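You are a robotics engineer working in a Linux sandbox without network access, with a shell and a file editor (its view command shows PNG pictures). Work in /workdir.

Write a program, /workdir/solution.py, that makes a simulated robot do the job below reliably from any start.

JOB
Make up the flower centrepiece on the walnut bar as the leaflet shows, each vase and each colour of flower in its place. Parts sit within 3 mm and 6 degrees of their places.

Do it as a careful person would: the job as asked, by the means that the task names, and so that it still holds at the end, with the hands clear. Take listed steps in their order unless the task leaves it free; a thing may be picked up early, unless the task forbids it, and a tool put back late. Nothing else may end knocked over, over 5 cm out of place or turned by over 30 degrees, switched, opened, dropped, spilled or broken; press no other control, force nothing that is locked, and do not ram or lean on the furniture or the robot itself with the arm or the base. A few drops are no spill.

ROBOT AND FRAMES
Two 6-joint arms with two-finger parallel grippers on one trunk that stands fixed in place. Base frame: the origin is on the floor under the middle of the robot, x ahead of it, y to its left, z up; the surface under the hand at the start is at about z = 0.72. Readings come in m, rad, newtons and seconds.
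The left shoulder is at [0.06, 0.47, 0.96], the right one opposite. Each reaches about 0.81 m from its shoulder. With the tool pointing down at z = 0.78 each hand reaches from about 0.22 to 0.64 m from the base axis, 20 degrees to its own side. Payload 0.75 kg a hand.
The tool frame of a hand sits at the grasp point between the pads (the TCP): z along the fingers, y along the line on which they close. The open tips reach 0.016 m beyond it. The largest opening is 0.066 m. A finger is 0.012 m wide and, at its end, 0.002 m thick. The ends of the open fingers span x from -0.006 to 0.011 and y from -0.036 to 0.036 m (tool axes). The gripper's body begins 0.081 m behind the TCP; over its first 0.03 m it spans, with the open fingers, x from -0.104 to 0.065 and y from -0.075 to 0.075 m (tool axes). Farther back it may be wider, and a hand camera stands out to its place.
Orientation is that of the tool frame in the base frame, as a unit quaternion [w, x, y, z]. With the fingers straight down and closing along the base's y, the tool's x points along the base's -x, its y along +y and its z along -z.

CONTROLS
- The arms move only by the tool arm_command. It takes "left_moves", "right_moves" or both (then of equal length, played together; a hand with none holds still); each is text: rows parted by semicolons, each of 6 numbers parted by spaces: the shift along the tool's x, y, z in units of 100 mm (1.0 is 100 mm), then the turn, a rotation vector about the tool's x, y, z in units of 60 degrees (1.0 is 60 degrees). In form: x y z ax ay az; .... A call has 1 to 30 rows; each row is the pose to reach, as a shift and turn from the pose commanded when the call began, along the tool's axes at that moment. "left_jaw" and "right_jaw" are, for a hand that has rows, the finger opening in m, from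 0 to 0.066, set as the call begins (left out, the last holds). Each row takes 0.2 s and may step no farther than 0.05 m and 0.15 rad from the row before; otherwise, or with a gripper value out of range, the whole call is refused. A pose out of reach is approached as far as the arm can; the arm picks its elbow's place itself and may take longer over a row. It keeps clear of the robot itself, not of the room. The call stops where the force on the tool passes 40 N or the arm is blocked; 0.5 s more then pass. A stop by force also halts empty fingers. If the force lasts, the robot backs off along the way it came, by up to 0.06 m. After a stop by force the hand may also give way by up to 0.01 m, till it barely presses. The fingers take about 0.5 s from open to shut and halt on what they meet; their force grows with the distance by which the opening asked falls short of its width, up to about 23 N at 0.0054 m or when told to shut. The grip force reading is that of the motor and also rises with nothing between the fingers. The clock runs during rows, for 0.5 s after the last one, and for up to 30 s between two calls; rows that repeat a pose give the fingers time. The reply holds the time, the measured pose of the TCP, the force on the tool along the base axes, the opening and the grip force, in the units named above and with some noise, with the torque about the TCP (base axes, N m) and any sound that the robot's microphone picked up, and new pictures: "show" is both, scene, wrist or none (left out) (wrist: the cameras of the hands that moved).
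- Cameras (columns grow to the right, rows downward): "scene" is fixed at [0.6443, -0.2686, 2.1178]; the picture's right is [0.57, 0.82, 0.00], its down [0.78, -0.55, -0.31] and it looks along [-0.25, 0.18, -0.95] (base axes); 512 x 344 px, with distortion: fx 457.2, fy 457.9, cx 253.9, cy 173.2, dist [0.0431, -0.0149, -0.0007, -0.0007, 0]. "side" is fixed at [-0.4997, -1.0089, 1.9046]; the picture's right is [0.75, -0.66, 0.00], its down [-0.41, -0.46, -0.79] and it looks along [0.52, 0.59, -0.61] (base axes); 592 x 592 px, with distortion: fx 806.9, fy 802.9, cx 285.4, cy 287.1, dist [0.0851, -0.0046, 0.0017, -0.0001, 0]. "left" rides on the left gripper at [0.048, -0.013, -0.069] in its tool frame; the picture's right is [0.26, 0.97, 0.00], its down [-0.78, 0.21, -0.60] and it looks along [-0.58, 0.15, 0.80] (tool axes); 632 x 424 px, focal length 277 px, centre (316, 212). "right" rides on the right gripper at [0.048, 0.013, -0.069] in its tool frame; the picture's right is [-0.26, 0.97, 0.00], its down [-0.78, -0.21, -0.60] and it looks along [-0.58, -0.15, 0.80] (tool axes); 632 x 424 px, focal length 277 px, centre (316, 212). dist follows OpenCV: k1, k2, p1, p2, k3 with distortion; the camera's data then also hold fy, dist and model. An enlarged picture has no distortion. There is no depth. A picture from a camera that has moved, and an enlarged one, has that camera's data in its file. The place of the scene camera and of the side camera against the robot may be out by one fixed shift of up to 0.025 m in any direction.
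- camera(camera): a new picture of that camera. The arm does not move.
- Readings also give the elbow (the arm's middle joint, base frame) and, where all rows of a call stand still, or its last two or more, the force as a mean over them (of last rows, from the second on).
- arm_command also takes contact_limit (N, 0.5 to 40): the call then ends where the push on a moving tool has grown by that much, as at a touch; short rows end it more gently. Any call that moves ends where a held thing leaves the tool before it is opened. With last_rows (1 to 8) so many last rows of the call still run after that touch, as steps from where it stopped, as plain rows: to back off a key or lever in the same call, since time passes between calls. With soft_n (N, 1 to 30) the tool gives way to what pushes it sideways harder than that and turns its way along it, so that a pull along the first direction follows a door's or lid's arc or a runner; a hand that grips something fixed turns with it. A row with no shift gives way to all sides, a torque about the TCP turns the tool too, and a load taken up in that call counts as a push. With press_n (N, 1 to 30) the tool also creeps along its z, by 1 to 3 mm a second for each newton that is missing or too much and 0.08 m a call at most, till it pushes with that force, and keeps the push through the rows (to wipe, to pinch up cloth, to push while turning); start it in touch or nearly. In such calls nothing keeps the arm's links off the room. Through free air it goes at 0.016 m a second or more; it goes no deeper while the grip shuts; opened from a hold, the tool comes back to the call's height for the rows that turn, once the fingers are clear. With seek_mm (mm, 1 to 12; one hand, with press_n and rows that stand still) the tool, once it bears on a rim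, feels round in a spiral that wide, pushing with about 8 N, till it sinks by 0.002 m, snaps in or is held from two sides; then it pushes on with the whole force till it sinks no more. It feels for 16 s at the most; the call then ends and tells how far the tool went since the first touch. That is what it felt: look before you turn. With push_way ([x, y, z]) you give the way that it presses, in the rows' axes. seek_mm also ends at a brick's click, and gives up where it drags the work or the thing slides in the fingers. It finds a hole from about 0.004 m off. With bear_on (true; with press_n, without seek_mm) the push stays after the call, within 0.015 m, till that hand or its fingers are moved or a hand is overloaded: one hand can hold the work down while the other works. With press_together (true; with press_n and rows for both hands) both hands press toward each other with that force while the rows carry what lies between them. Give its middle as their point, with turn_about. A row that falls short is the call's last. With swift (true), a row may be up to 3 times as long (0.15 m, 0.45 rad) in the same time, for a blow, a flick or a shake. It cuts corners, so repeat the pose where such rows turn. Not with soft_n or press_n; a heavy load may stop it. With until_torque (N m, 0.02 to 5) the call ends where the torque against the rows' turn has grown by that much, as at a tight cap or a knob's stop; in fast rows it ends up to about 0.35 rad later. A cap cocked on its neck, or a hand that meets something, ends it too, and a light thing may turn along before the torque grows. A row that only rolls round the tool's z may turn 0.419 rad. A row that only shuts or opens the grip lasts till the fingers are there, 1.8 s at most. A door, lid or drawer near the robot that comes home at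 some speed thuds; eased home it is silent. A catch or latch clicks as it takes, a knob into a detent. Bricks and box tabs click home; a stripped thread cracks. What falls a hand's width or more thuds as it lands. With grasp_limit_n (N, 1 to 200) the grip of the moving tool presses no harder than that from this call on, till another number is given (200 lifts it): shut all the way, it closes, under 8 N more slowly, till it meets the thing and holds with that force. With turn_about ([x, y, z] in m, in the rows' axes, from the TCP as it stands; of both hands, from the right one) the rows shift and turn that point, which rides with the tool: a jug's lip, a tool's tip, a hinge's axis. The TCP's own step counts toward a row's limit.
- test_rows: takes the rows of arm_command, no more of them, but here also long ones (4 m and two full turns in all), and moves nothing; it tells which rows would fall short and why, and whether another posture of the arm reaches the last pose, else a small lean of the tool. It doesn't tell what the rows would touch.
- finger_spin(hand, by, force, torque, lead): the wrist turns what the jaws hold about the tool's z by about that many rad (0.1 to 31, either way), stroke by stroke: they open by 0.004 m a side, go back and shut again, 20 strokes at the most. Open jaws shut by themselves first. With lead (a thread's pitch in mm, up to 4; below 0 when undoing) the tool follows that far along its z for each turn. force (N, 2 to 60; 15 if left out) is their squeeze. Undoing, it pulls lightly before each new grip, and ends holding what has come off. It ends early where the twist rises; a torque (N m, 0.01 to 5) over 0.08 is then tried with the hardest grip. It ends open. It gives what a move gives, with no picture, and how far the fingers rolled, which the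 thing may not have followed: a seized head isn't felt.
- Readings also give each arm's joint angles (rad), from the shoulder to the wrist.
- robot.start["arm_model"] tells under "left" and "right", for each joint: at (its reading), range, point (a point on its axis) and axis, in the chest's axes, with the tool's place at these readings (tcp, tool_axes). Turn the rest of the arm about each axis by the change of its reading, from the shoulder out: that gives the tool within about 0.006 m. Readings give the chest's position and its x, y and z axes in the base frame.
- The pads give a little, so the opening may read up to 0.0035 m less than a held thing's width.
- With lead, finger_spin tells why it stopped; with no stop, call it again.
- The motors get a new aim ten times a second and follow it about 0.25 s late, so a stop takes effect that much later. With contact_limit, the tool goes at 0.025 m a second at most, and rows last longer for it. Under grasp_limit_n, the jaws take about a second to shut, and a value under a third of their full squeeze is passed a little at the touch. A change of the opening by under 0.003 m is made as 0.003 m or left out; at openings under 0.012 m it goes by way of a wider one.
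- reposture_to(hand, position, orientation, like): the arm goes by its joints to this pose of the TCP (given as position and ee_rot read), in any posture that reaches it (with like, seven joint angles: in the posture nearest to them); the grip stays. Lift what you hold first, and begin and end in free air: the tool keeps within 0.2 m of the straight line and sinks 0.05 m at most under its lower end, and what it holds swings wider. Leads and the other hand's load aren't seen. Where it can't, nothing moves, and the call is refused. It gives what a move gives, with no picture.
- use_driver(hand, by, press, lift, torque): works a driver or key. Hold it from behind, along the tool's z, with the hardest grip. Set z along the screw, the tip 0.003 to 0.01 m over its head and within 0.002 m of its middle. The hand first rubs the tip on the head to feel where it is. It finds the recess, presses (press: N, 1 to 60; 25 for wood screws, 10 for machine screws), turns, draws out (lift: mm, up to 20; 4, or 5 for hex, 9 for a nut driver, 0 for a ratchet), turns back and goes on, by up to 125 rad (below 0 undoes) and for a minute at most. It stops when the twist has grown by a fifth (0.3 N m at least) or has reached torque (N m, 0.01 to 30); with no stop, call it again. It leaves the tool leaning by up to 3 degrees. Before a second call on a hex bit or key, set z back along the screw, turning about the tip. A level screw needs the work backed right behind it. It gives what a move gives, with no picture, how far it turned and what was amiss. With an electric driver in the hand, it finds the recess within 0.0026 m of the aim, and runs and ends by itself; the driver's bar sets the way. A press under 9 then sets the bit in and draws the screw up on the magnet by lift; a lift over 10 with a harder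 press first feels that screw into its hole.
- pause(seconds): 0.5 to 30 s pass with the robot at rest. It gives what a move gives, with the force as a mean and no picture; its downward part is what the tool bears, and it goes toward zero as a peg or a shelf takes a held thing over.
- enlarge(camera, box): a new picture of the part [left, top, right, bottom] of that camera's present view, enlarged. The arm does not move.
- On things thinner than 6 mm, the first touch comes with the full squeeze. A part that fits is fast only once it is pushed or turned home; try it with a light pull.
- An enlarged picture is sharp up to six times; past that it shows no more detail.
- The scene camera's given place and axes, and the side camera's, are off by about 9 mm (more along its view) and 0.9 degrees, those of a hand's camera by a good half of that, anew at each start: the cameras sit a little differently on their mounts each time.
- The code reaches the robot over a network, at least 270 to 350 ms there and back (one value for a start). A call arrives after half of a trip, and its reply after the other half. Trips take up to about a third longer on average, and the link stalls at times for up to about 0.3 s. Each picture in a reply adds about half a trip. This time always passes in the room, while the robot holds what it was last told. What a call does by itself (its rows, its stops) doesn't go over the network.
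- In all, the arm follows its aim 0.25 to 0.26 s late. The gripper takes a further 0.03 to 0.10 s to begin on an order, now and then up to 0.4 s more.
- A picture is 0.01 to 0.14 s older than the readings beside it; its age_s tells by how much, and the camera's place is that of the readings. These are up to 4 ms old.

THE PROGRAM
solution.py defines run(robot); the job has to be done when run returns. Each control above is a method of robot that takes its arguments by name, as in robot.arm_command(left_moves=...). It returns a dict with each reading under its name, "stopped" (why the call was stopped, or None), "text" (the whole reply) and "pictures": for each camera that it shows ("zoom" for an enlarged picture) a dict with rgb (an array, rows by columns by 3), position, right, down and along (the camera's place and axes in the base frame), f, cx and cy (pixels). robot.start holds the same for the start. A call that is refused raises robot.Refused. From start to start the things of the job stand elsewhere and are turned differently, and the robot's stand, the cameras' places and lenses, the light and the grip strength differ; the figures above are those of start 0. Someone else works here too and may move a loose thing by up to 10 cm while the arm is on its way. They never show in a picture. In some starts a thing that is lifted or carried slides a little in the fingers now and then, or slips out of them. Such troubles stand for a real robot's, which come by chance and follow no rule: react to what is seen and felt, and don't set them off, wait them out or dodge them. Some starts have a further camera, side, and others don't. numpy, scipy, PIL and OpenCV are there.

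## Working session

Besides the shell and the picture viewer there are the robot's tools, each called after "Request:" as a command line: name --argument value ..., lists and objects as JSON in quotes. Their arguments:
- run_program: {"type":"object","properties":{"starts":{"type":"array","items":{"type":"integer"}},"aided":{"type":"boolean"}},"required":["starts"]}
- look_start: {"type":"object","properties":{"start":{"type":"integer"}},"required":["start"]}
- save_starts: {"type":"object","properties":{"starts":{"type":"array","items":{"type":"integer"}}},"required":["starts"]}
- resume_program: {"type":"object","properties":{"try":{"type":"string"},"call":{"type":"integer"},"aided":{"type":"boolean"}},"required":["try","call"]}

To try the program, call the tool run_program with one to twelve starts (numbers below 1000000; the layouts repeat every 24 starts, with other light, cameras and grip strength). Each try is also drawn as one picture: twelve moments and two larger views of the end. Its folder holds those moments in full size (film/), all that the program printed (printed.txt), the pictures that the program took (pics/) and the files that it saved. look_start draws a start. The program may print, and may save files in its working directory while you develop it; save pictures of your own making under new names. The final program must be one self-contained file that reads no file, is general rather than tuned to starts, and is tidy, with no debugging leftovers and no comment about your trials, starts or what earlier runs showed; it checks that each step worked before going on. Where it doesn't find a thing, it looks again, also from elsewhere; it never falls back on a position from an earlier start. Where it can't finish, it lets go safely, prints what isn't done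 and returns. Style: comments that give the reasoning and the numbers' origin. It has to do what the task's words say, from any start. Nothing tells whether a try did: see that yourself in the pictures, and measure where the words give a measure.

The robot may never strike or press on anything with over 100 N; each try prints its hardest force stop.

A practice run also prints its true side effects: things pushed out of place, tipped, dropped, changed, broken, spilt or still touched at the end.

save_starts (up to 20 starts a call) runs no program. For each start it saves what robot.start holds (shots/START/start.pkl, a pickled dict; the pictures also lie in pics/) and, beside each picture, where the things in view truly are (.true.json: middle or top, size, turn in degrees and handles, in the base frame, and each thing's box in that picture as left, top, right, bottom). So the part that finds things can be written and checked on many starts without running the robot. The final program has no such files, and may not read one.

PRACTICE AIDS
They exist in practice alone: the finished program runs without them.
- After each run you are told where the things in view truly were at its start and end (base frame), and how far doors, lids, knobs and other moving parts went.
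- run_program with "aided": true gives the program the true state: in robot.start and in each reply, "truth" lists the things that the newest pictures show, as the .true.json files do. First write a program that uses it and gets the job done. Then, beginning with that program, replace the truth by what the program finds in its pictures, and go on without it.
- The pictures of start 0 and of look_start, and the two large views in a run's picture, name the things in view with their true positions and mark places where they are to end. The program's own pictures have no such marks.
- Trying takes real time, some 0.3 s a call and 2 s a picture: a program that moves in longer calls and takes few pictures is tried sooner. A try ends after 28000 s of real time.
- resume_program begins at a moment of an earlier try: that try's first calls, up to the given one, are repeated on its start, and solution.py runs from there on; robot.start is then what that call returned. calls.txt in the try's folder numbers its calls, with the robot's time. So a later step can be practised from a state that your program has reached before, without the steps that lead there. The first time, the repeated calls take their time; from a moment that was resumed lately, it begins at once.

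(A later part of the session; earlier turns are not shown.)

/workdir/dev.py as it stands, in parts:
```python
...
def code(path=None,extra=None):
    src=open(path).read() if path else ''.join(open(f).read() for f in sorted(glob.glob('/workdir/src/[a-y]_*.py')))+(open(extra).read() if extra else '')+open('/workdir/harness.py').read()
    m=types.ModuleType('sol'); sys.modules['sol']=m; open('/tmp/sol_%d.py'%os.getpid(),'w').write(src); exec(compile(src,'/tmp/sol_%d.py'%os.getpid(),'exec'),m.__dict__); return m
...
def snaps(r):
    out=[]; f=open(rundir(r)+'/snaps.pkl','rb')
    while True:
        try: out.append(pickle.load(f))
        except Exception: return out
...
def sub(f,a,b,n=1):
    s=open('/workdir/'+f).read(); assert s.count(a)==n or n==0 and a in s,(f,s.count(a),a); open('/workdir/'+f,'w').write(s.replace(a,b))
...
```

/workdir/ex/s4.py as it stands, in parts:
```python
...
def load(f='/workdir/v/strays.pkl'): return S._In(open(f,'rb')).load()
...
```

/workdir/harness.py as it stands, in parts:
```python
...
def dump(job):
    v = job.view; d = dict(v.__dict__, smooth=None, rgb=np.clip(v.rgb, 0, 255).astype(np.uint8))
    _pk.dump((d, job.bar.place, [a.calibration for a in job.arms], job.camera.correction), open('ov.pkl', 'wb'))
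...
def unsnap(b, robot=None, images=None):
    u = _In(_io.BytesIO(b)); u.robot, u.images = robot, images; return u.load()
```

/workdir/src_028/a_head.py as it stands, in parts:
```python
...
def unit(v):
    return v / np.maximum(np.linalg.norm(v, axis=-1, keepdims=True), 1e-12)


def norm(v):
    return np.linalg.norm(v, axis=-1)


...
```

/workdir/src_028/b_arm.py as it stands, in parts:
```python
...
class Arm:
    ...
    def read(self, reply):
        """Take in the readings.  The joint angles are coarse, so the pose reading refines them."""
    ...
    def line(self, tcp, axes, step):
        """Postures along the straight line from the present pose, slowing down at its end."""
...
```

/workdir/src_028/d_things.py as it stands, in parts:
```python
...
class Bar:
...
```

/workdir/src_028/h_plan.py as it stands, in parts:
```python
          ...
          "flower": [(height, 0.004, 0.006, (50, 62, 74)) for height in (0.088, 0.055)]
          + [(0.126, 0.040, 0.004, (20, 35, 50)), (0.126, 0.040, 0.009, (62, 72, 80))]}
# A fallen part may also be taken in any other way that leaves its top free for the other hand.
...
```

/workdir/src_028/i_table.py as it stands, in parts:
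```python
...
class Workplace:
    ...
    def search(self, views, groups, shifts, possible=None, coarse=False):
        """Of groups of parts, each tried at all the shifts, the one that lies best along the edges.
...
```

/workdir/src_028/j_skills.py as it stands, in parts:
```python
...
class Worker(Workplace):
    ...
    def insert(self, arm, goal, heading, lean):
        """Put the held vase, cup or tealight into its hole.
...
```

```bash
cd /workdir; python3 ex/sum.py 028 1300; tail -5 runs/028_start63/notes.txt | cut -c1-200; cat runs/028_start63/printed.txt | tail -5; tail -3 runs/028_start63/calls.txt | cut -c1-200; ls -la runs/028_start63 runs/027_start44| cut -c20-
```

```text
start40 ta1 ta3 > ta5x2@246 sh0 R@318 > R@355 sh2 > R@428 sh4 > sh6 {cup is not where it was@529} cu7 cu8 cu9 te7 te8 te9 fl3 3.0d fl1 7.1d (-3.7 -1.6 0.4 4.1 5.8 0.9@862) R@862 <reseat 1 ('left', 0.126, 20) 8.0000@862> 6.7d (-3.5 -1.1 0.4 4 5.4 0.9@870) fl1 8.0d (-0.6 -3.6 0.5 1 7.9 0.9@892) R@892 <reseat 1 ('left', 0.126, 20) 8.0000@892> 7.7d (-0.8 -3.2 0.4 1.1 7.6 0.8@898) fl1 7.5d (3.5 0.7 0.2 -7 2.7 0.6@922) R@922 <reseat 1 ('left', 0.126, 20) 8.0000@922> 8.3d (4.6 -0.5 0.4 -7.6 3.3 0.8@928) fl1 3.5d fl5 4.3d H fl0 5.4d R@1043 <reseat 0 ('left', 0.126, 20) -28.0000@1043> 4.7d fl0 3.2d (-5.4 3.1 0.1 -1.8 -2.6 0.9@1064) R@1064 <reseat 0 ('left', 0.126, 20) -28.0000@1064> 5.7d (3.1 -2.4 0.4 -5.7 -0.3 0.9@1070) fl0 8.8d (-1.2 4.3 -0.1 -1.1 -8.7 0.9@1128) R@1128 <reseat 0 ('left', 0.126, 20) -28.0000@1128> 8.2d (4.2 1.3 -0 -3.5 -7.4 0.8@1134) fl0 7.5d (2.7 0.7 -0.1 -6.1 -4.3 0.9@1185) R@1185 <reseat 0 ('left', 0.126, 20) -28.0000@1185> 7.0d (1.1 1.7 0 -5.3 -4.6 0.9@1191) {stem missed the vase@1199} R@1207 fl0 8.9d (1.8 3.7 0.1 -4.2 -7.8 0.9@1240) R@1240 <reseat 0 ('left', 0.126, 50) -12.0000@1240>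 8.8d (1.7 3.7 0.1 -4.4 -7.6 0.9@1246) fl0 6.6d (1.4 -1.9 -0 -6.5 0.9 0.9@1265) fl6 8.6d (-3.7 1.3 0.1 8.1 -2.8 0.9@1309) R@1309 <reseat 6 ('right', 0.126, 20) 60.0000@1309> 8.9d (-4.5 0.9 0.5 8

   TRUTH 16 ch0:6/3 ch1:4/3 ch2:6/3 ch3:5/4 ch4:5/3 ch5:5/4 ch6:4/3
start43 ta1 R@139 ta3x2@165 > ta5 sh0 sh2 > R@360 sh4 > sh6 cu7 cu8 cu9 te7 te8 > te9 fl3 4.6d R@758 <reseat 3 ('right', 0.126, 20) 8.0000@758> 4.3d fl3 2.4d R@821 fl1 1.9d fl5 2.7d H fl0 4.6d R@943 <reseat 0 ('left', 0.126, 20) -48.0000@943> 4.9d fl0 2.8d (-3.3 0.8 0.2 -1.5 -2.4 0.9@973) R@973 <reseat 0 ('left', 0.126, 20) -48.0000@973> 3.0d fl0 6.2d (0.5 -1.9 0.1 -4.2 4.5 0.9@994) R@994 <reseat 0 ('left', 0.126, 20) -48.0000@994> 6.0d (0.3 -1.7 0.2 -4.1 4.4 0.9@1000) fl0 2.5d fl6 2.8d fl2 2.7d fl4 4.6d R@1154 <reseat 4 ('right', 0.126, 72) -8.0000@1154> {fingers did not close on the flower@1167} <reseat 4 ('right', 0.088, 74) -16.0000@1179> 5.6d (1 1 0.2 -1.3 -5.4 1@1186) fl4 8.3d (-4.2 -1 0.1 8.3 0.7 1@1203) R@1203 <reseat 4 ('right', 0.088, 74) -16.0000@1203> 7.6d (-3.5 -1.1 0.1 7.6 0.6 0.9@1209) fl4 2.3d <inspect@1227> 2.6d 2.0d 8.2d (-3.5 -1.6 0.2 7.7 2.9 0.9@1274) 8.6d (-4.4 -2 -0.2 8 3.1 0.9@1282) 8.3d (2.7 -3.7 0.4 -3.9 7.3 0.9@1286) 8.2d (3 -3.5 0.2 -3.9 7.2 0.9@1294) 2.2d 7.6d (-2 -2.2 0.5 5 5.7 0.9@1310) 3.0d <reseat 3 ('right', 0.126, 35) 0.0000@1324> 8.6d (2.6 -3.9 0.6 -4.1 7.6 0.9@1330) fl3 3.3d <reseat 5 ('right', 0.126, 20) -8.0000@1352> 7.5d (-2.2 -2 0.3 5 5.6 0.9@1358) fl5 4.5d R@1372 <reseat 5 ('right', 0.126, 20) -8.0000@1372> 4.6d fl5 5.6d (-2.4 1 0.4 5.4 1.4 0.9@13

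   TRUTH 16 ch0:5/3 ch1:5/3 ch2:5/5 ch3:4/4 ch4:4/3 ch5:5/4 ch6:5/3
start44 ta1 ta3 > {left arm stopped: out of reach@196} ta5 sh0 R@299 > R@335 sh2 > R@407 sh4 > sh6 cu7 cu8 cu9 te7 te8 te9 fl3 3.1d R@821 fl1 3.1d fl5 8.5d (2.8 3.1 0.4 -6.3 -5.7 0.9@906) R@906 <reseat 5 ('right', 0.126, 20) 0.0000@906> 8.3d (2.4 3.1 0.3 -6.1 -5.7 0.9@913) fl5 4.1d H fl0 4.8d R@996 <reseat 0 ('left', 0.126, 20) -48.0000@996> 4.6d fl0 3.7d fl6 4.2d fl2 2.6d fl4 2.6d (-3.1 -1.5 0 0.1 -2.6 0.9@1171) R@1171 <reseat 4 ('right', 0.126, 72) -4.0000@1171> 3.5d fl4 2.1d <inspect@1197> 3.7d 3.3d 2.6d 3.1d 1.8d 4.1d 4.0d 
   TRUTH 16 ch0:6/4 ch1:4/3 ch2:6/3 ch3:4/3 ch4:5/2 ch5:4/4 ch6:4/4 | 3212s sim, 2670 real
start48 ta1 ta3 > ta5 sh0 R@288 sh2 > sh4 > sh6 cu7 cu8 cu9 te7 te8 > te9 fl3 3.9d H fl1 3.2d fl5 2.2d H R@983 fl0 8.8d (-1.4 4.4 0.2 -0.3 -8.8 0.9@1007) R@1007 <reseat 0 ('left', 0.126, 20) -28.0000@1007> 8.9d (-1.4 4.9 0.3 -0.3 -8.9 0.9@1013) fl0 4.3d (3.6 -3.8 0.4 -4.2 -1.1 0.9@1027) R@1027 <reseat 0 ('left', 0.126, 20) -28.0000@1027> 3.5d fl0 4.6d fl6 3.8d (4.1 2.6 -0 0.8 -3.7 0.9@1114) R@1114 <reseat 6 ('right', 0.126, 20) 48.0000@1114> 3.9d (4.2 2.8 -0 0.8 -3.8 0.9@1120) fl6 7.9d (-2.7 -2.8 0.2 6.9 3.9 1@1143) R@1143 <reseat 6 ('right', 0.126, 20) 48.0000@1143> 8.1d (-2.9 -2.9 0.3 7 4 0.9@1149) fl6 6.6d (1.9 1.8 0.1 -2.5 -6.1 0.9@1168) R@1168 <reseat 6 ('right', 0.126, 20) 48.0000@1168> 6.6d (1.5 1.3 0.1 -2.5 -6.1 0.9@1174) fl6 8.6d (2.2 3.6 0.3 -3 -8.1 0.9@1190) R@1190 <reseat 6 ('right', 0.126, 20) 48.0000@1190> 8.4d (1.3 3.2 0 -2.7 -8 0.9@1196) fl6 4.0d fl2 2.5d fl4 1.9d <inspect@1294> (1.9 -0.2 -0.8 -0.3 0.9 0.7@1316) 5.5d 3.5d 6.1d (2 -0.7 0.1 -6.1 0.1 0.9@1348) 5.9d (1.7 -1 0 -5.9 0.2 0.9@1356) 4.0d 2.4d 3.1d 8.0d (-2.6 -3 0 6.8 4.2 0.9@1380) 7.9d (-2.1 -3.2 0.1 6.6 4.3 0.9@1388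) <reseat 0 ('left', 0.126, 20) -28.0000@1397> 5.2d fl0 4.5d (2.8 -4.1 0.4 -4.5 -0.2 0.9@1425) R@1425 <reseat 0 ('left', 0.126, 20) -28.0000@1425> 3.5d fl0 3.4d <reseat 6 ('right', 0.126, 20) 48.0000@1

   TRUTH 16 ch0:5/3 ch1:5/5 ch2:5/4 ch3:5/4 ch4:5/2 ch5:4/3 ch6:5/4
start50 ta1 R@158 ta3 > ta5 R@273 sh0 sh2 R@370 > R@409 sh4 > sh6 cu7 cu8 cu9 te7 te8x2@721 te9 fl3 2.9d H fl1 3.2d fl5 7.0d (-2.8 -1.3 0.2 4.9 5 0.9@919) R@919 <reseat 5 ('right', 0.126, 20) -12.0000@919> 7.0d (-2.6 -1.2 0.3 4.9 5 0.9@925) fl5 2.6d H fl0 4.7d R@1009 <reseat 0 ('left', 0.126, 35) -40.0000@1009> 4.5d fl0 3.0d fl6 5.2d R@1079 <reseat 6 ('right', 0.126, 50) 4.0000@1079> 5.1d fl6 2.4d H R@1150 fl2 4.9d R@1181 <reseat 2 ('left', 0.126, 80) -20.0000@1181> 4.8d fl2 3.5d fl4 2.4d <inspect@1245> (-1.1 -2 1.1 -0.1 -0.1 1@1272) 3.3d 4.0d 3.8d 2.8d 2.3d 2.8d 3.0d 
   TRUTH 16 ch0:4/3 ch1:6/4 ch2:4/4 ch3:5/3 ch4:5/3 ch5:4/3 ch6:5/3 | 3410s sim, 2745 real
start51 ta1 ta3 > R@235 ta5 sh0 R@319 sh2 > R@397 sh4 > sh6 cu7 cu8 cu9 te7 te8 > te9 fl3 8.4d (2.1 3.3 -0 -5.1 -6.7 0.9@796) R@796 <reseat 3 ('right', 0.126, 35) 4.0000@796> 8.5d (2.6 3.4 0 -5.3 -6.6 0.9@802) fl3 3.8d fl1 3.1d fl5 2.5d H fl0 5.2d (-4 2.5 0.4 0.2 -5.2 1@975) R@975 <reseat 0 ('left', 0.126, 20) -40.0000@975> 4.7d fl0 7.9d (4.2 -1.3 0.6 -7.9 0.4 1@1058) R@1058 <reseat 0 ('left', 0.126, 20) -40.0000@1058> 8.0d (4.2 -1.4 0.4 -8 0.6 1@1064) fl0 2.3d fl6 8.7d (-2.8 3.2 -0 6.4 -5.9 0.9@1127) R@1127 <reseat 6 ('right', 0.126, 20) 40.0000@1127> 8.8d (-2.6 3.3 -0.2 6.4 -6 0.9@1133) fl6 6.2d (2.3 0.9 0.1 -4.4 -4.4 1@1147) R@1147 <reseat 6 ('right', 0.126, 20) 40.0000@1147> 6.4d (2.5 1 0.2 -4.5 -4.6 0.9@1153) fl6 5.8d (2.1 1.8 0 -1.2 -5.7 0.9@1181) R@1181 <reseat 6 ('right', 0.126, 20) 40.0000@1181> 6.0d (2.5 1.9 -0 -1.2 -5.9 0.9@1187) fl6 2.7d fl2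 4.5d R@1246 <reseat 2 ('left', 0.126, 80) -8.0000@1246> 3.8d (3.2 -0.9 0.2 -0.3 -3.8 0.9@1255) fl2 8.1d (-1.7 2.5 0.5 4.3 -6.9 0.9@1272) R@1272 <reseat 2 ('left', 0.126, 72) -4.0000@1272> 8.1d (-2.3 2.8 -0 4.3 -6.9 0.9@1278) fl2 5.4d R@1299 <reseat 2 ('left', 0.126, 72) -4.0000@1299> 5.5d fl2 5.2d fl4 2.3d <inspect@1370> 1.8d 3.1d 5.3d 4.5d 2.4d 2.9d 2.9d <reseat 2 ('left', 0.126, 72) -4.0000@1458> 5.1d fl2 3.8d <inspect@1495> 2.0d 3.3d 4
start52 ta1 ta3 R@174 R@183 > ta5 sh0 {left arm stopped: stopped in row 4 (left hand): the held t@287} <lost short [0.464 0.306 0.735] 0.0000@287> R@312 sh2 (1.9 0.8 -0.3 -1.2 -0.5 0.7@334) > R@385 sh4 > sh6 cu7 cu8 cu9 {tealight is not where it was@654} te7 te8 > te9 fl3 1.6d fl1 5.4d R@934 <reseat 1 ('left', 0.126, 35) 4.0000@934> 5.8d (-1.3 -1.2 0.4 1.8 5.5 1@943) fl1 3.3d fl5 2.6d H fl0 8.9d (-1.7 4.3 0.4 1.6 -8.8 0.9@1082) R@1082 <reseat 0 ('left', 0.126, 35) -20.0000@1082> 8.6d (-1.8 3.8 0.2 1.7 -8.4 0.9@1088) fl0 2.6d fl6 2.4d fl2 2.8d (3.6 -0.9 -0.3 -0.6 -2.7 0.9@1191) R@1191 <reseat 2 ('left', 0.126, 72) 4.0000@1191> 2.6d fl2 3.1d fl4 7.5d (-2.6 -1.2 -0.3 7.5 0.8 0.9@1259) R@1259 <reseat 4 ('right', 0.088, 74) 8.0000@1259> 7.3d (-2.3 -0.9 -0.2 7.3 0.6 0.8@1265) fl4 2.7d <inspect@1279> 3.0d 3.1d 6.2d (-1.1 -1.4 -0 6.2 0.4 0.9@1332) 1.8d 2.6d 2.7d 2.2d <reseat 2 ('left', 0.088, 74) -16.0000@1364> 6.6d (-1.3 -1 0 6.6 0.2 0.8@1371) fl2 8.2d (0.4 -3.5 -0.1 0.7 8.2 0.9@1388) R@1388 <reseat 2 ('left', 0.088, 74) -12.0000@1388> 8.4d (1 -3.9 -0 0.4 8.4 0.9@1394) fl2 8.2d (-3.3 -1.5 0.1 8.2 0.3 0.8@1411) R@1411 <reseat 2 ('left', 0.088, 74) -16.0000@1411> 8.1d (-3.1 -1.8 0.2 8.1 0.4 0.8@1417) fl2 2.2d <inspect@1431> 3.1d 3.2d 2.2d 1.5d 2.8d 3.1d 2.4d 
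   TRUTH 16 ch0:5/3 ch1:4/4 ch2:4/2 c
start53 ta1 ta3 > ta5x2@232 sh0 R@303 sh2x3@347 R@379 sh4 > sh6 cu7 cu8 cu9 te7 te8 te9 {bar is not where it was@731} {tealight is not where it was@738} <hunt tealight None@748> <gone tealight 9@773> <stray tealight [ 0.343 -0.26   0.773] [ 0.11  0.75 -0.65] 0.3376@777> <stray tealight [0.427 0.062 0.775] [0.94 0.21 0.26] 0.4514@784> <stray tealight [ 0.446 -0.25   0.74 ] [-0.1  -0.6  -0.79] 0.4769@789> <stray tealight [ 0.452 -0.614  0.742] [-0.2   0.9  -0.39] 0.3116@798> <stray tealight [ 0.321 -0.251  0.768] [0.84 0.05 0.54] 0.5000@804> {no tealight is to be seen@806} <hunt tealight None@815> <gone tealight 9@840> <stray tealight [ 0.337 -0.258  0.773] [-0.94  0.12 -0.31] 0.4522@844> {no tealight is to be seen@854} <hunt tealight None@863> <gone tealight 9@887> <stray tealight [ 0.33  -0.257  0.762] [-0.93  0.11 -0.36] 0.4539@891> <stray tealight [ 0.324 -0.255  0.775] [ 0.9  -0.09  0.42] 0.3986@901> <stray tealight [ 0.345 -0.252  0.745] [-0.86 -0.04 -0.51] 0.5127@907> fl3 4.1d fl1 0.7d R@1038 <reseat 1 ('left', 0.126, 20) -16.0000@1038> 1.3d fl1 8.7d (-3 3.2 0.2 6.9 -5.3 0.9@1070) R@1070 <reseat 1 ('left', 0.126, 20) -16.0000@1070> 8.5d (-2.7 3.7 -0.1 6.3 -5.7 0.9@1078) fl1 4.5d fl5 3.1d H R@1207 fl0 4.6d R@1247 <reseat 0 ('left', 0.126, 35) -60.0000@1247> 4.5d fl0 3.4d fl6 3.0d H f

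   TRUTH 16 ch0:5/4 ch1:6/5 ch2:5/4 ch3:5/5 ch4:5/3 ch5:4/4 ch6:4/3
start54 ta1 ta3 > ta5 sh0 R@292 > R@331 sh2 > sh4 > sh6 cu7 cu8 {cup is not where it was@589} cu9 te7 te8 > te9 fl3 2.3d H fl1 3.5d fl5 6.3d (-1.5 1.9 0.5 6 -2 1@929) R@929 <reseat 5 ('right', 0.126, 20) 8.0000@929> 6.1d (-1.5 1.8 0.5 5.8 -2 1@935) fl5 3.3d H fl0 4.5d R@1018 <reseat 0 ('left', 0.126, 50) -8.0000@1018> 4.6d fl0 8.1d (2.8 3 0.1 -3.8 -7.2 0.9@1041) R@1041 <reseat 0 ('left', 0.126, 50) -8.0000@1041> 8.1d (2.7 3.1 0 -3.8 -7.2 0.9@1047) fl0 2.6d R@1088 fl6 8.2d (1 4.3 0.3 1.6 -8 0.9@1119) R@1119 <reseat 6 ('right', 0.126, 20) 44.0000@1119> 8.3d (1.5 4.7 0.2 1.3 -8.2 0.9@1125) fl6 2.0d fl2 7.3d (-2.5 0.1 -0.2 7.3 -0.6 0.9@1185) R@1185 <reseat 2 ('left', 0.088, 74) -12.0000@1185> 9.2d (-5.1 -0.8 0.4 9.2 0 0.9@1194) {fingers did not close on the flower@1200} <reseat 2 ('right', 0.088, 74) 20.0000@1206> 8.2d (-3.8 0.7 -0.1 8 -2 0.9@1213) {fingers did not close on the flower@1218} <reseat 2 ('left', 0.088, 74) -12.0000@1224> 8.7d (4.5 1 0.1 -8.4 -2.1 1@1231) {fingers did not close on the flower@1237} <reseat 2 ('right', 0.088, 74) 28.0000@1243> 8.5d (-3.7 -3 -0.1 7.7 3.6 0.9@1250) fl2 8.5d (4.3 -1.4 0 -8.5 0.8 0.9@1283) R@1283 <reseat 2 ('right', 0.088, 74) 28.0000@1283> 8.4d (4.1 -0.8 0.2 -8.4 0.5 0.9@1289) fl2 3.5d R@1335 R@1341 H {fingers did not close on the flower@1369} H R@14

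   TRUTH 16 ch0:4/4 ch1:6/4 ch2:5/5 ch3:5/8 ch5:4/4 ch6:5/2 ch7:153/81
start55 R@105 ta1 ta3 > ta5 R@283 sh0 R@327 sh2 > R@406 sh4 > sh6 cu7 cu8 cu9 te7 te8 > te9 fl3 2.9d H fl1 8.9d (-1.1 4.5 0.6 1.9 -8.7 0.9@873) R@873 <reseat 1 ('left', 0.126, 50) -24.0000@873> 8.8d (-1.1 4.5 0.4 1.6 -8.7 0.9@879) fl1 8.3d (-0.7 -3.7 0.3 -0.1 8.3 0.9@911) R@911 <reseat 1 ('left', 0.126, 50) -24.0000@911> 8.5d (-0.7 -4 0.4 -0 8.5 0.9@917) fl1 3.5d fl5 3.9d H fl0 4.6d R@1044 <reseat 0 ('left', 0.126, 35) -36.0000@1044> 4.5d fl0 2.1d fl6 3.8d H {fingers did not close on the flower@1153} H R@1190 fl2 2.5d fl4 4.9d R@1260 <reseat 4 ('right', 0.126, 72) -16.0000@1260> 4.6d fl4 5.8d (-2.3 -1.2 -0.4 5.2 -2.5 0.9@1289) R@1289 <reseat 4 ('right', 0.088, 74) 12.0000@1289> 5.6d (-1.9 -0.9 -0.2 4.9 -2.7 0.9@1295) fl4 8.4d (-1.7 3.4 -0.1 4.4 -7.2 0.9@1314) R@1314 <reseat 4 ('right', 0.126, 72) -16.0000@1314> 8.3d (-2.4 3 -0.2 4.6 -6.9 0.9@1320) fl4 2.3d <inspect@1341> 2.6d 4.6d 3.5d 3.0d 2.1d 5.7d (-0.8 -1.3 0.4 0.8 5.6 0.9@1416) 5.6d (-0.9 -1.4 0.2 0.7 5.6 0.9@1424) 5.0d <reseat 5 ('right', 0.126, 35) -4.0000@1437> 5.5d (-0.7 -1.3 0.1 0.7 5.5 0.9@1443) fl5 3.1d <inspect@1457> 2.5d 4.8d 3.4d 3.0d 2.2d 3.5d 5.1d 
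   TRUTH 16 ch0:6/3 ch1:5/5 ch2:6/3 ch3:5/3 ch4:6/2 ch5:5/3 ch6:6/5 | 3707s sim, 2889 real
start63 ta1 R@156 ta3 > ta5
start65 ta1 ta3 > ta5 sh0 R@300 sh2x2@331 > R@392 sh4 > sh6 cu7 cu8 cu9 te7 te8 > te9 fl3 8.5d (2.4 3.6 0.1 -5 -6.9 0.9@801) R@801 <reseat 3 ('right', 0.126, 35) 8.0000@801> 8.6d (2.5 3.7 0.1 -5.1 -6.9 0.9@807) fl3 2.9d fl1 4.0d fl5 8.3d (-0.1 -4.1 0.2 -0 8.3 0.9@941) R@941 <reseat 5 ('right', 0.126, 20) 8.0000@941> 8.3d (-0.1 -4.2 0.2 -0 8.3 0.9@947) {stem missed the vase@961} fl5 3.9d H fl0 3.9d fl6 8.5d (-1.6 4 0.2 4.1 -7.4 0.9@1095) R@1095 <reseat 6 ('right', 0.126, 20) 40.0000@1095> 8.4d (-1.6 3.9 0.2 4 -7.4 0.9@1101) fl6 3.7d fl2 4.4d fl4 4.0d <inspect@1211> (-2 1.4 0 0.2 -0.4 0.9@1243) 4.6d 4.2d 4.4d 2.9d 0.6d (-0.3 -4.6 0.1 0.5 -0.4 0.9@1279) 4.1d 3.6d 3.5d 
   TRUTH 16 ch0:6/5 ch1:5/4 ch2:5/5 ch3:5/3 ch4:5/4 ch5:5/4 ch6:5/4 | 3231s sim, 2584 real
[248 600s] measure tall [[126, 133], [79, 100]] [-0.5 -0.4  0.  -3.   1.7] 0.88 0.003
[248 600s] END tall 5 [ 0.5 -0.3  0. ] [-0.1 -0.2] 0.8798
[248 600s] way left 0.7800 0.0251
[249 608s] way right 0.7800 0.0233
[251 614s] find_bar 832 846 [-0.4  0.1 -1.1]
250 613.8 s arm_command
251 614.2 s enlarge
252 614.8 s camera


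t agent     4096 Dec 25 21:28 .
t agent     4096 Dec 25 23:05 ..
t agent     2727 Jan  1  1970 calls.txt
t agent     4096 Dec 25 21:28 film
t agent  1692626 Jan  1  1970 film.png
t agent 26124704 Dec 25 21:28 log.pkl
t agent     6393 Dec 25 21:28 notes.txt
t agent  2604956 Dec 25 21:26 ov.pkl
t agent     4096 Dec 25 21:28 pics
t agent        0 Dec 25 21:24 printed.txt
t agent   140170 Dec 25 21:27 snaps.pkl
t agent   128581 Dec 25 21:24 solution.py



t agent     4096 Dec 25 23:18 .
t agent     4096 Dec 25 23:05 ..
t agent     5617 Jan  1  1970 calls.txt
t agent     4096 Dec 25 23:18 film
t agent  1531302 Jan  1  1970 film.png
t agent 39859156 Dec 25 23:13 log.pkl
t agent    12179 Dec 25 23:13 notes.txt
t agent  2604956 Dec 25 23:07 ov.pkl
t agent    12288 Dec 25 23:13 pics
t agent        0 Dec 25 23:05 printed.txt
t agent   592713 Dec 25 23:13 snaps.pkl
t agent   138047 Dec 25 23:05 solution.py
```

```bash
cd /workdir; tail -3 runs/027_start44/calls.txt; tail -2 runs/027_start44/notes.txt | cut -c1-150; free -m; cat /sys/fs/cgroup/memory.max /sys/fs/cgroup/memory.peak /sys/fs/cgroup/memory.events 2>/dev/null; dmesg 2>/dev/null | tail -5; df -h /workdir /tmp | cat; du -sh runs; cat ex/rp.py; grep -h "END real" runs/028*/notes.txt
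```

```text
124 300.4 s camera
125 301.0 s enlarge
126 302.4 s enlarge
[120 292s] way right 0.7800 0.0277
[123 300s] find_bar 543 545 [ 0.1 -0.3  0.3]
               total        used        free      shared  buff/cache   available
Mem:            3984         353        3655          13         198        3631
Swap:              0           0           0
Filesystem      Size  Used Avail Use% Mounted on
/dev/vda        252G   20G   62G  25% /
/dev/vda        252G   20G   62G  25% /
19G	runs
import sys,time,resource,faulthandler; sys.path.insert(0,'/workdir')
from dev import *
faulthandler.enable()
r=sys.argv[1]; S=code(rundir(r)+'/solution.py'); L=log(r); print(len(L))
R=Replay(L,S); t=time.time()
S._S['f']=open('/tmp/notes_rp.txt','w')
try: S._run(R)
except Halt:
    import traceback; print(''.join(traceback.format_exc().splitlines(True)[-12:]))
print(R.i,time.time()-t,resource.getrusage(0).ru_maxrss/1e3,'MB')
[2058 4917s] END real 3691 s cpu 469 s
[1739 4397s] END real 3321 s cpu 407 s
[1276 3212s] END real 2670 s cpu 292 s
[1639 4037s] END real 3160 s cpu 366 s
[1318 3410s] END real 2745 s cpu 288 s
[1576 3870s] END real 3067 s cpu 338 s
[1510 3782s] END real 3026 s cpu 350 s
[1504 4140s] END real 3164 s cpu 399 s
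[1722 4954s] END real 3746 s cpu 533 s
[1543 3707s] END real 2889 s cpu 284 s
[1297 3231s] END real 2584 s cpu 271 s
```

```bash
cd /workdir; cat > ex/fl4.py <<'E'
import sys; sys.path.insert(0,'/workdir')
import glob,re,math,dev,numpy as np,pickle,os
S=dev.code(); rows=[]
num=lambda s:[float(f) for f in re.findall(r'-?\d+\.\d*',s)]
for d in sorted(sum([glob.glob('/workdir/runs/%s*'%a) for a in sys.argv[1:]],[])):
    if os.path.exists(d+'/rel.pkl'): rows+=pickle.load(open(d+'/rel.pkl','rb')); continue
    t=open(d+'/notes.txt').read().splitlines(); L=None; R=[]
    for i,l in enumerate(t):
        if 'inserted flower' in l:
            L=L or dev.log(d.split('/')[-1]); n=int(l.split()[0][1:]); idx=int(l.split()[4])
            tk=[x for x in t[:i] if '] take ' in x or 'hand over' in x or 'NB reseat' in x][-1]; g=re.search(r"\('(\w+)', ([\d.]+), (-?\d+)\)",tk)
            home=num(t[i-1].split('home')[1]); e=[x for x in t[i:i+40] if 'END flower %d'%idx in x]
            if not e or 'SETBACK' in t[i+1]: continue
            e=num(e[0].split('flower')[1]); b=pickle.load(open(d+'/ov.pkl','rb'))[1]; B=S.Bar(*b)
            side=g[1]; m=n-(L[n][0]=='enlarge'); w,x,y,z=L[n+1][2][side+'_ee_rot']; A=S.Rotation.from_quat([x,y,z,w]).as_matrix(); Y=S.unit(A[:,1]*[1,1,0]); H=np.cross(Y,S.UP)
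            if H@A[:,2]<0 and int(g[3])>5: H,Y=-H,-Y
            M=np.array([H,Y])@B.axes[:,:2]; dp=(np.array(L[n+1][2][side+'_position'])-L[m][2][side+'_position'])*1000
            low=[(int(x.split()[0][1:]),num(x.split('lowered')[1])) for x in t[i-25:i] if 'lowered' in x]
            R.append(dict(run=d[-11:],n=n,side=side,h=float(g[2]),pitch=int(g[3]),idx=idx,w0=1000*L[m][2][side+'_grip_width'],w1=1000*L[n+1][2][side+'_grip_width'],foot=M@home[:2],z=home[2],lean=M@home[3:5],
                jump=np.array([dp@H,dp@Y,dp[2]]),efoot=M@e[:2],elean=M@e[3:5],tilt=math.hypot(*e[3:5]),re='reseat' in tk,calls=n-low[-1][0],off=np.degrees(np.arcsin(H@B.axes[:,0])),roll=np.degrees(np.arcsin(A[2,1])),
                share=float([x for x in t[:i] if '] measure' in x][-1].split()[-2]),f=L[m][2][side+'_grasp_force']))
    pickle.dump(R,open(d+'/rel.pkl','wb')); rows+=R
def table(name,key):
    G={}
    for r in rows: G.setdefault(key(r),[]).append(r['tilt'])
    print(name,' | '.join('%s: n%d >4.4 %d%% >6 %d%%'%(k,len(v),100*np.mean(np.array(v)>4.4),100*np.mean(np.array(v)>6)) for k,v in sorted(G.items())))
if __name__=='__main__':
    table('grasp',lambda r:(r['h'],r['pitch'])); rows=[r for r in rows if r['h']>.1]
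    table('re',lambda r:r['re']); table('tall',lambda r:r['idx']%2); table('calls',lambda r:min(r['calls']//4,4)); table('off',lambda r:int(abs(r['off'])//20))
    table('leanway',lambda r:(r['idx']%2,int(np.sign(r['lean'][0])))); table('sidelean',lambda r:min(int(abs(r['lean'][1])/.4),3)); table('w0',lambda r:int(r['w0'])); table('jump',lambda r:min(int(np.linalg.norm(r['jump'])/.3),4))
    table('jumpz',lambda r:int(np.clip(round(r['jump'][2]/.4),-2,2))); table('share',lambda r:round(r['share'],1)); table('z',lambda r:round(r['z']*2)/2); table('w1',lambda r:round(r['w1']/4)*4)
    table('rim',lambda r:round(np.linalg.norm(r['foot']+1.09*r['lean'])*2)/2)
E
python3 ex/fl4.py 027 028
```

```text
grasp (0.088, 74): n13 >4.4 46% >6 46% | (0.126, 20): n76 >4.4 51% >6 38% | (0.126, 35): n57 >4.4 29% >6 15% | (0.126, 50): n36 >4.4 36% >6 27% | (0.126, 62): n18 >4.4 38% >6 22% | (0.126, 72): n59 >4.4 33% >6 10% | (0.126, 80): n10 >4.4 40% >6 30%
re False: n176 >4.4 35% >6 21% | True: n80 >4.4 46% >6 30%
tall 0: n148 >4.4 41% >6 21% | 1: n108 >4.4 36% >6 26%
calls 0: n131 >4.4 36% >6 22% | 1: n84 >4.4 42% >6 26% | 2: n24 >4.4 37% >6 20% | 3: n12 >4.4 41% >6 25% | 4: n5 >4.4 40% >6 40%
off 0: n178 >4.4 36% >6 23% | 1: n46 >4.4 43% >6 26% | 2: n31 >4.4 45% >6 25% | 3: n1 >4.4 100% >6 0%
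leanway (0, -1): n146 >4.4 41% >6 21% | (0, 1): n2 >4.4 50% >6 50% | (1, -1): n1 >4.4 0% >6 0% | (1, 1): n107 >4.4 36% >6 27%
sidelean 0: n159 >4.4 39% >6 21% | 1: n76 >4.4 36% >6 27% | 2: n16 >4.4 37% >6 25% | 3: n5 >4.4 60% >6 40%
w0 37: n10 >4.4 60% >6 60% | 38: n51 >4.4 52% >6 41% | 39: n148 >4.4 32% >6 16% | 40: n47 >4.4 40% >6 19%
jump 0: n15 >4.4 46% >6 26% | 1: n61 >4.4 32% >6 24% | 2: n42 >4.4 33% >6 23% | 3: n53 >4.4 35% >6 16% | 4: n85 >4.4 47% >6 27%
jumpz -2: n43 >4.4 32% >6 25% | -1: n31 >4.4 32% >6 12% | 0: n82 >4.4 37% >6 23% | 1: n51 >4.4 41% >6 23% | 2: n49 >4.4 48% >6 30%
share 0.2: n1 >4.4 100% >6 0% | 0.7: n10 >4.4 70% >6 40% | 0.8: n98 >4.4 33% >6 21% | 0.9: n132 >4.4 40% >6 25% | 1.0: n15 >4.4 40% >6 13%
z -0.5: n1 >4.4 100% >6 100% | 0.5: n68 >4.4 29% >6 19% | 1.0: n105 >4.4 43% >6 24% | 1.5: n77 >4.4 37% >6 23% | 2.0: n2 >4.4 100% >6 50% | 3.5: n1 >4.4 0% >6 0% | 6.5: n1 >4.4 100% >6 100% | 8.0: n1 >4.4 100% >6 100%
w1 48: n20 >4.4 50% >6 25% | 52: n13 >4.4 23% >6 15% | 56: n9 >4.4 22% >6 11% | 60: n214 >4.4 39% >6 24%
rim 2.0: n2 >4.4 50% >6 0% | 2.5: n9 >4.4 44% >6 33% | 3.0: n59 >4.4 55% >6 33% | 3.5: n118 >4.4 31% >6 16% | 4.0: n50 >4.4 34% >6 26% | 4.5: n17 >4.4 47% >6 35% | 5.0: n1 >4.4 0% >6 0%
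```

```bash
cd /workdir; cat > ex/fl5.py <<'E'
import sys; sys.argv=['',*sys.argv[1:]]; sys.path.insert(0,'/workdir/ex')
import fl4; from fl4 import *
fl4.rows=rows=[r for r in rows if r['h']>.1]
for p in (20,35,50,62,72,80):
    R=[r for r in rows if r['pitch']==p]; print(p,np.percentile([r['w0'] for r in R],[10,30,50,70,90]).round(1),[ '%d/%d'%(sum(r['tilt']>6 for r in R if lo<r['w0']<=hi),sum(lo<r['w0']<=hi for r in R)) for lo,hi in ((30,38.5),(38.5,39.2),(39.2,39.7),(39.7,45))])
G={}
for r in rows: G.setdefault(r['run'],[]).append(r)
for k,R in G.items(): print(k,'f%.0f'%np.median([r['f'] for r in R]),' '.join('%d:%.1f%s'%(r['pitch'],r['w0'],'X' if r['tilt']>6 else 'x' if r['tilt']>4.4 else '') for r in R))
B=[r for r in rows if r['tilt']>6]
print(np.histogram([np.degrees(np.arctan2(r['elean'][1],r['elean'][0]*np.sign(r['lean'][0]))) for r in B],np.arange(-180,181,30))[0])
B=[r for r in rows if r['tilt']<4.4]
print(np.histogram([np.degrees(np.arctan2(r['elean'][1],r['elean'][0]*np.sign(r['lean'][0]))) for r in B],np.arange(-180,181,30))[0])
E
python3 ex/fl5.py 027 028
```

```text
20 [38.  38.5 39.  39.4 39.8] ['13/25', '10/23', '4/16', '2/12']
35 [38.3 38.9 39.2 39.4 39.6] ['5/13', '3/21', '1/19', '0/4']
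50 [38.8 39.1 39.2 39.3 39.4] ['0/2', '6/22', '4/11', '0/1']
62 [39.1 39.5 39.8 40.  40.2] ['0/0', '0/3', '2/6', '2/9']
72 [39.2 39.4 39.8 40.1 40.3] ['0/0', '1/8', '1/21', '4/30']
80 [39.2 39.6 40.  40.1 40.3] ['0/0', '1/3', '0/1', '2/6']
027_start33 f33 62:39.5X 50:39.2 35:39.2 35:39.2 62:40.0 35:38.4 72:40.3 72:40.3
027_start40 f33 35:39.2 50:39.3 20:38.4 62:39.8 35:39.1 72:39.3 72:40.2 35:38.8X 50:39.1x 62:40.0 72:40.0X 72:40.0 80:40.0X
027_start42 f33 35:39.4 50:39.4X 35:39.0 20:39.8 80:40.2 35:39.0 72:39.4x 72:40.2 72:40.2X 72:39.0X 72:40.2X 62:40.2X 62:40.2X 72:39.8 35:39.8 35:39.0X 50:39.0X 62:39.0
027_start43 f22 35:39.4 50:39.4X 35:39.4 62:39.4X 72:39.4 50:37.7 72:39.4 72:39.6X
027_start45 f33 35:39.4 50:39.0 20:37.7X 35:38.8 35:37.9 35:39.1x 50:39.1 72:40.1 72:39.8
027_start47 f33 50:38.9 35:39.4 35:38.1 62:39.8 62:39.8 80:40.1 72:39.1
027_start49 f24 50:39.2 72:39.2 35:38.5X 50:39.2X 62:39.6 50:39.2 35:38.2 80:39.2 72:39.2
027_start62 f23 35:39.4 35:38.5X 50:39.2 20:39.4 35:37.4X 72:39.4 62:40.2 72:39.8 72:40.1
027_start63 f22 50:39.4 35:39.4x 50:39.4 35:38.7 72:39.4x 35:39.4 62:40.0 80:40.0
027_start70 f21 50:39.4X 62:39.4x 72:39.4 72:40.2x 62:39.7x 72:39.7 35:38.6 50:40.5 62:39.7x 72:39.4 80:39.7 72:39.4
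028_start40 f33 35:39.1 50:39.1X 20:39.8X 20:38.4X 20:39.3 20:38.5 35:39.8x 20:40.0 20:39.6X 20:39.5X 20:38.6X 50:39.2X 20:38.5X 20:39.8 20:39.2X 20:40.5 72:39.2x 72:40.0x 72:40.2x 72:40.0 20:38.4X 20:39.5X 20:38.4X 20:39.1X 20:39.3 20:38.9X 20:40.0 20:39.8 72:39.9
028_start43 f22 35:38.4x 20:38.9 50:39.1 20:38.6 72:40.3x 20:40.3 20:40.3X 20:40.1 20:38.2 72:39.4 72:40.1x 35:39.4 20:38.6x 20:38.4x 20:38.4x 20:38.2X 20:37.9X 20:37.9 80:40.3x
028_start44 f33 35:39.2 50:38.8 20:38.0X 20:39.4 35:39.6x 20:39.2 20:39.2 72:39.4 72:39.2 72:39.2
028_start48 f33 35:38.4 62:39.1 20:39.6 35:37.4X 20:39.1 20:39.1x 20:38.4 20:37.2X 20:38.4X 20:38.6X 20:39.4 72:39.6 72:40.3 20:39.1x 20:38.4 20:38.4x 20:39.4
028_start50 f33 35:39.1 35:39.5 20:38.2X 20:39.3 35:39.5x 35:40.0 20:39.0x 50:39.3 72:39.3x 80:39.0 72:39.6
028_start51 f33 35:39.5X 35:39.8 50:39.5 20:39.0 20:40.3x 20:39.3X 20:39.5 20:38.7X 20:38.7X 20:38.5x 20:39.3 72:39.5x 80:40.3X 72:40.0x 72:40.3x 72:40.3 72:40.0
028_start52 f32 50:38.1 50:39.2x 35:39.5 20:38.1 35:39.2X 35:39.2 20:37.8 72:38.8 72:40.3 80:39.2X
028_start53 f24 35:39.4 50:39.4 20:38.7X 20:39.1x 20:39.4 35:39.7x 35:38.4 50:39.1 72:39.4 72:39.4
028_start54 f32 35:39.2 35:39.2 20:38.0X 20:39.2 50:39.2x 50:39.1X 50:38.7 20:37.4X 20:39.2 72:40.1X
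028_start55 f33 50:39.1 50:39.5X 50:39.1X 50:39.1 35:39.1 35:39.3x 35:39.7 35:38.4 72:40.1x 72:39.7x 72:39.3 35:39.3
028_start65 f33 35:38.0X 35:38.9 50:39.6 20:38.9X 20:39.6 62:38.9 20:38.9X 20:39.9 72:40.3 72:40.3
[ 2  2  3  5  7 14 13  4  5  2  4  0]
[ 0  0  0  2  4 64 81  3  1  0  0  1]
```

```bash
cd /workdir; cat > ex/fl6.py <<'E'
import sys; sys.path.insert(0,'/workdir/ex')
import fl4; from fl4 import *
rows=[r for r in rows if r['h']>.1]; cache={}
for r in rows:
    if r['run'] not in cache: cache={r['run']:[(n,b) for n,t,b in dev.snaps(r['run']) if t=='align']}
    b=[b for n,b in cache[r['run']] if n>r['n']][0]; J=S.unsnap(b)[0]; g=J.arms[r['side']=='right'].grasp
    r['head']=1000*(g.foot+.127*g.axis)
pickle.dump(rows,open('/workdir/v/rel.pkl','wb'))
E
python3 ex/fl6.py 027 028; cat > ex/fl7.py <<'E'
import pickle,numpy as np,cv2
rows=pickle.load(open('/workdir/v/rel.pkl','rb')); im=np.full((700,1300,3),255,np.uint8)
for k,P in enumerate([(20,),(35,),(50,),(62,72,80)]):
  for row in (0,1):
    ox,oy=160+k*325,60+row*350; cv2.putText(im,str(P)+['width','tilt'][row],(ox-150,oy-40),0,.5,(0,0,0))
    for t in range(-4,13,4): cv2.line(im,(ox-150+0,oy+18*(t+1)),(ox+150,oy+18*(t+1)),(220,220,220)); cv2.putText(im,str(t),(ox-155,oy+18*(t+1)),0,.35,(0,0,0))
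    for t in range(-4,13,2): cv2.line(im,(ox+18*(t-3),oy-30),(ox+18*(t-3),oy+270),(220,220,220)); cv2.putText(im,str(t),(ox+18*(t-3),oy+280),0,.35,(0,0,0))
    for r in rows:
        if r['pitch'] in P:
            v=np.clip((r['w0']-38)/1.8,0,1) if row==0 else 1-np.clip((r['tilt']-3.5)/3,0,1)
            cv2.circle(im,(int(ox+18*(r['head'][0]-3)),int(oy+18*(r['head'][2]+1))),4,(0,int(200*v),int(255*(1-v))),-1)
cv2.imwrite('/workdir/v/m.png',im)
E
python3 ex/fl7.py
```

```text
(no output)
```

View /workdir/v/m.png

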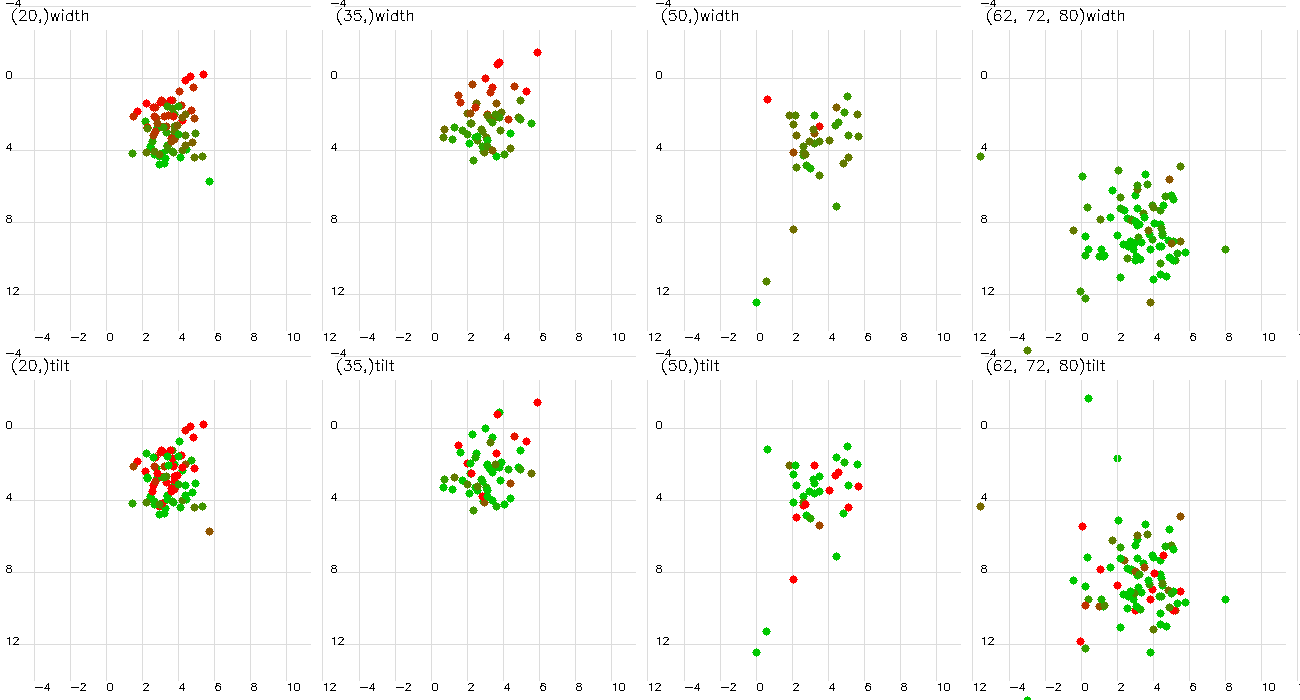

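```bash
cd /workdir; python3 - <<'E'
import dev
dev.sub('src/h_plan.py','[(0.126, 0.040, 0.004, (20, 35, 50)), (0.126, 0.040, 0.009, (62, 72, 80))]','[(0.126, 0.040, 0.008, (20, 35, 50)), (0.126, 0.040, 0.009, (62, 72, 80))]')
E
python3 ex/sum.py 028_start54 9000 | cut -c1280-; grep -h -B1 "did not close" runs/028*/notes.txt | cut -c1-100
```

```text
se on the flower@1369} H R@1408 H {flower cannot be made out in the fingers@1420} H {fingers did not close on the flower@1445} H {fingers did not close on the flower@1468} R@1477 H {stem missed the vase@1512} R@1520 {stem missed the vase@1535} <put aside flower [ 0.321 -0.06   0.753] [ 0.76 -0.63  0.15]@1535> <hunt flower white@1552> {no flower is to be seen@1562} <hunt flower white@1570> <stray flower [ 0.272 -0.026  0.733] [ 0.75 -0.65  0.15] 0.9848@1579> {flower is not where it was@1586} <hunt flower white@1597> <stray flower [0.536 0.169 0.819] [-0.2   0.01 -0.98] 0.3862@1604> <stray flower [ 0.426 -0.047  0.738] [-0.18  0.93  0.31] 0.4437@1608> {no flower is to be seen@1617} <hunt flower white@1625> {no flower is to be seen@1635} <hunt flower white@1643> <stray flower [0.461 0.202 0.783] [-0.83  0.3   0.48] 0.2945@1650> <stray flower [ 0.273 -0.026  0.732] [ 0.74 -0.66  0.16] 0.9878@1656> R@1675 {stem missed the vase@1690} R@1698 {stem missed the vase@1715} <put aside flower [ 0.285 -0.022  0.745] [-0.16 -0.98  0.15]@1715> {right arm stopped: stopped in row 16 (right hand): the hel@1717} <lost flower [0.299 0.105 0.731] 0.0000@1717> 



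[1165 3160s] shut [0.2 1.8 1. ] 0.0343
[1167 3165s] SETBACK the fingers did not close on the flower
--
[1198 3317s] shut [-0.8 -0.2  0.6] 0.0097
[1200 3322s] SETBACK the fingers did not close on the flower
--
[1216 3376s] shut [-0.6 -0.9  0.1] 0.0000
[1218 3381s] SETBACK the fingers did not close on the flower
--
[1235 3438s] shut [-0.1 -1.5  0.5] 0.0000
[1237 3443s] SETBACK the fingers did not close on the flower
--
[1367 3806s] shut [ 1.  -4.5 -1.4] 0.0137
[1369 3811s] SETBACK the fingers did not close on the flower
--
[1443 4044s] shut [-0.7 -1.3  0. ] 0.0000
[1445 4050s] SETBACK the fingers did not close on the flower
--
[1466 4118s] shut [-0.7 -0.7  0.3] 0.0000
[1468 4123s] SETBACK the fingers did not close on the flower
--
[1151 2857s] shut [ 0.5  1.6 -1.7] 0.0141
[1153 2862s] SETBACK the fingers did not close on the flower
```

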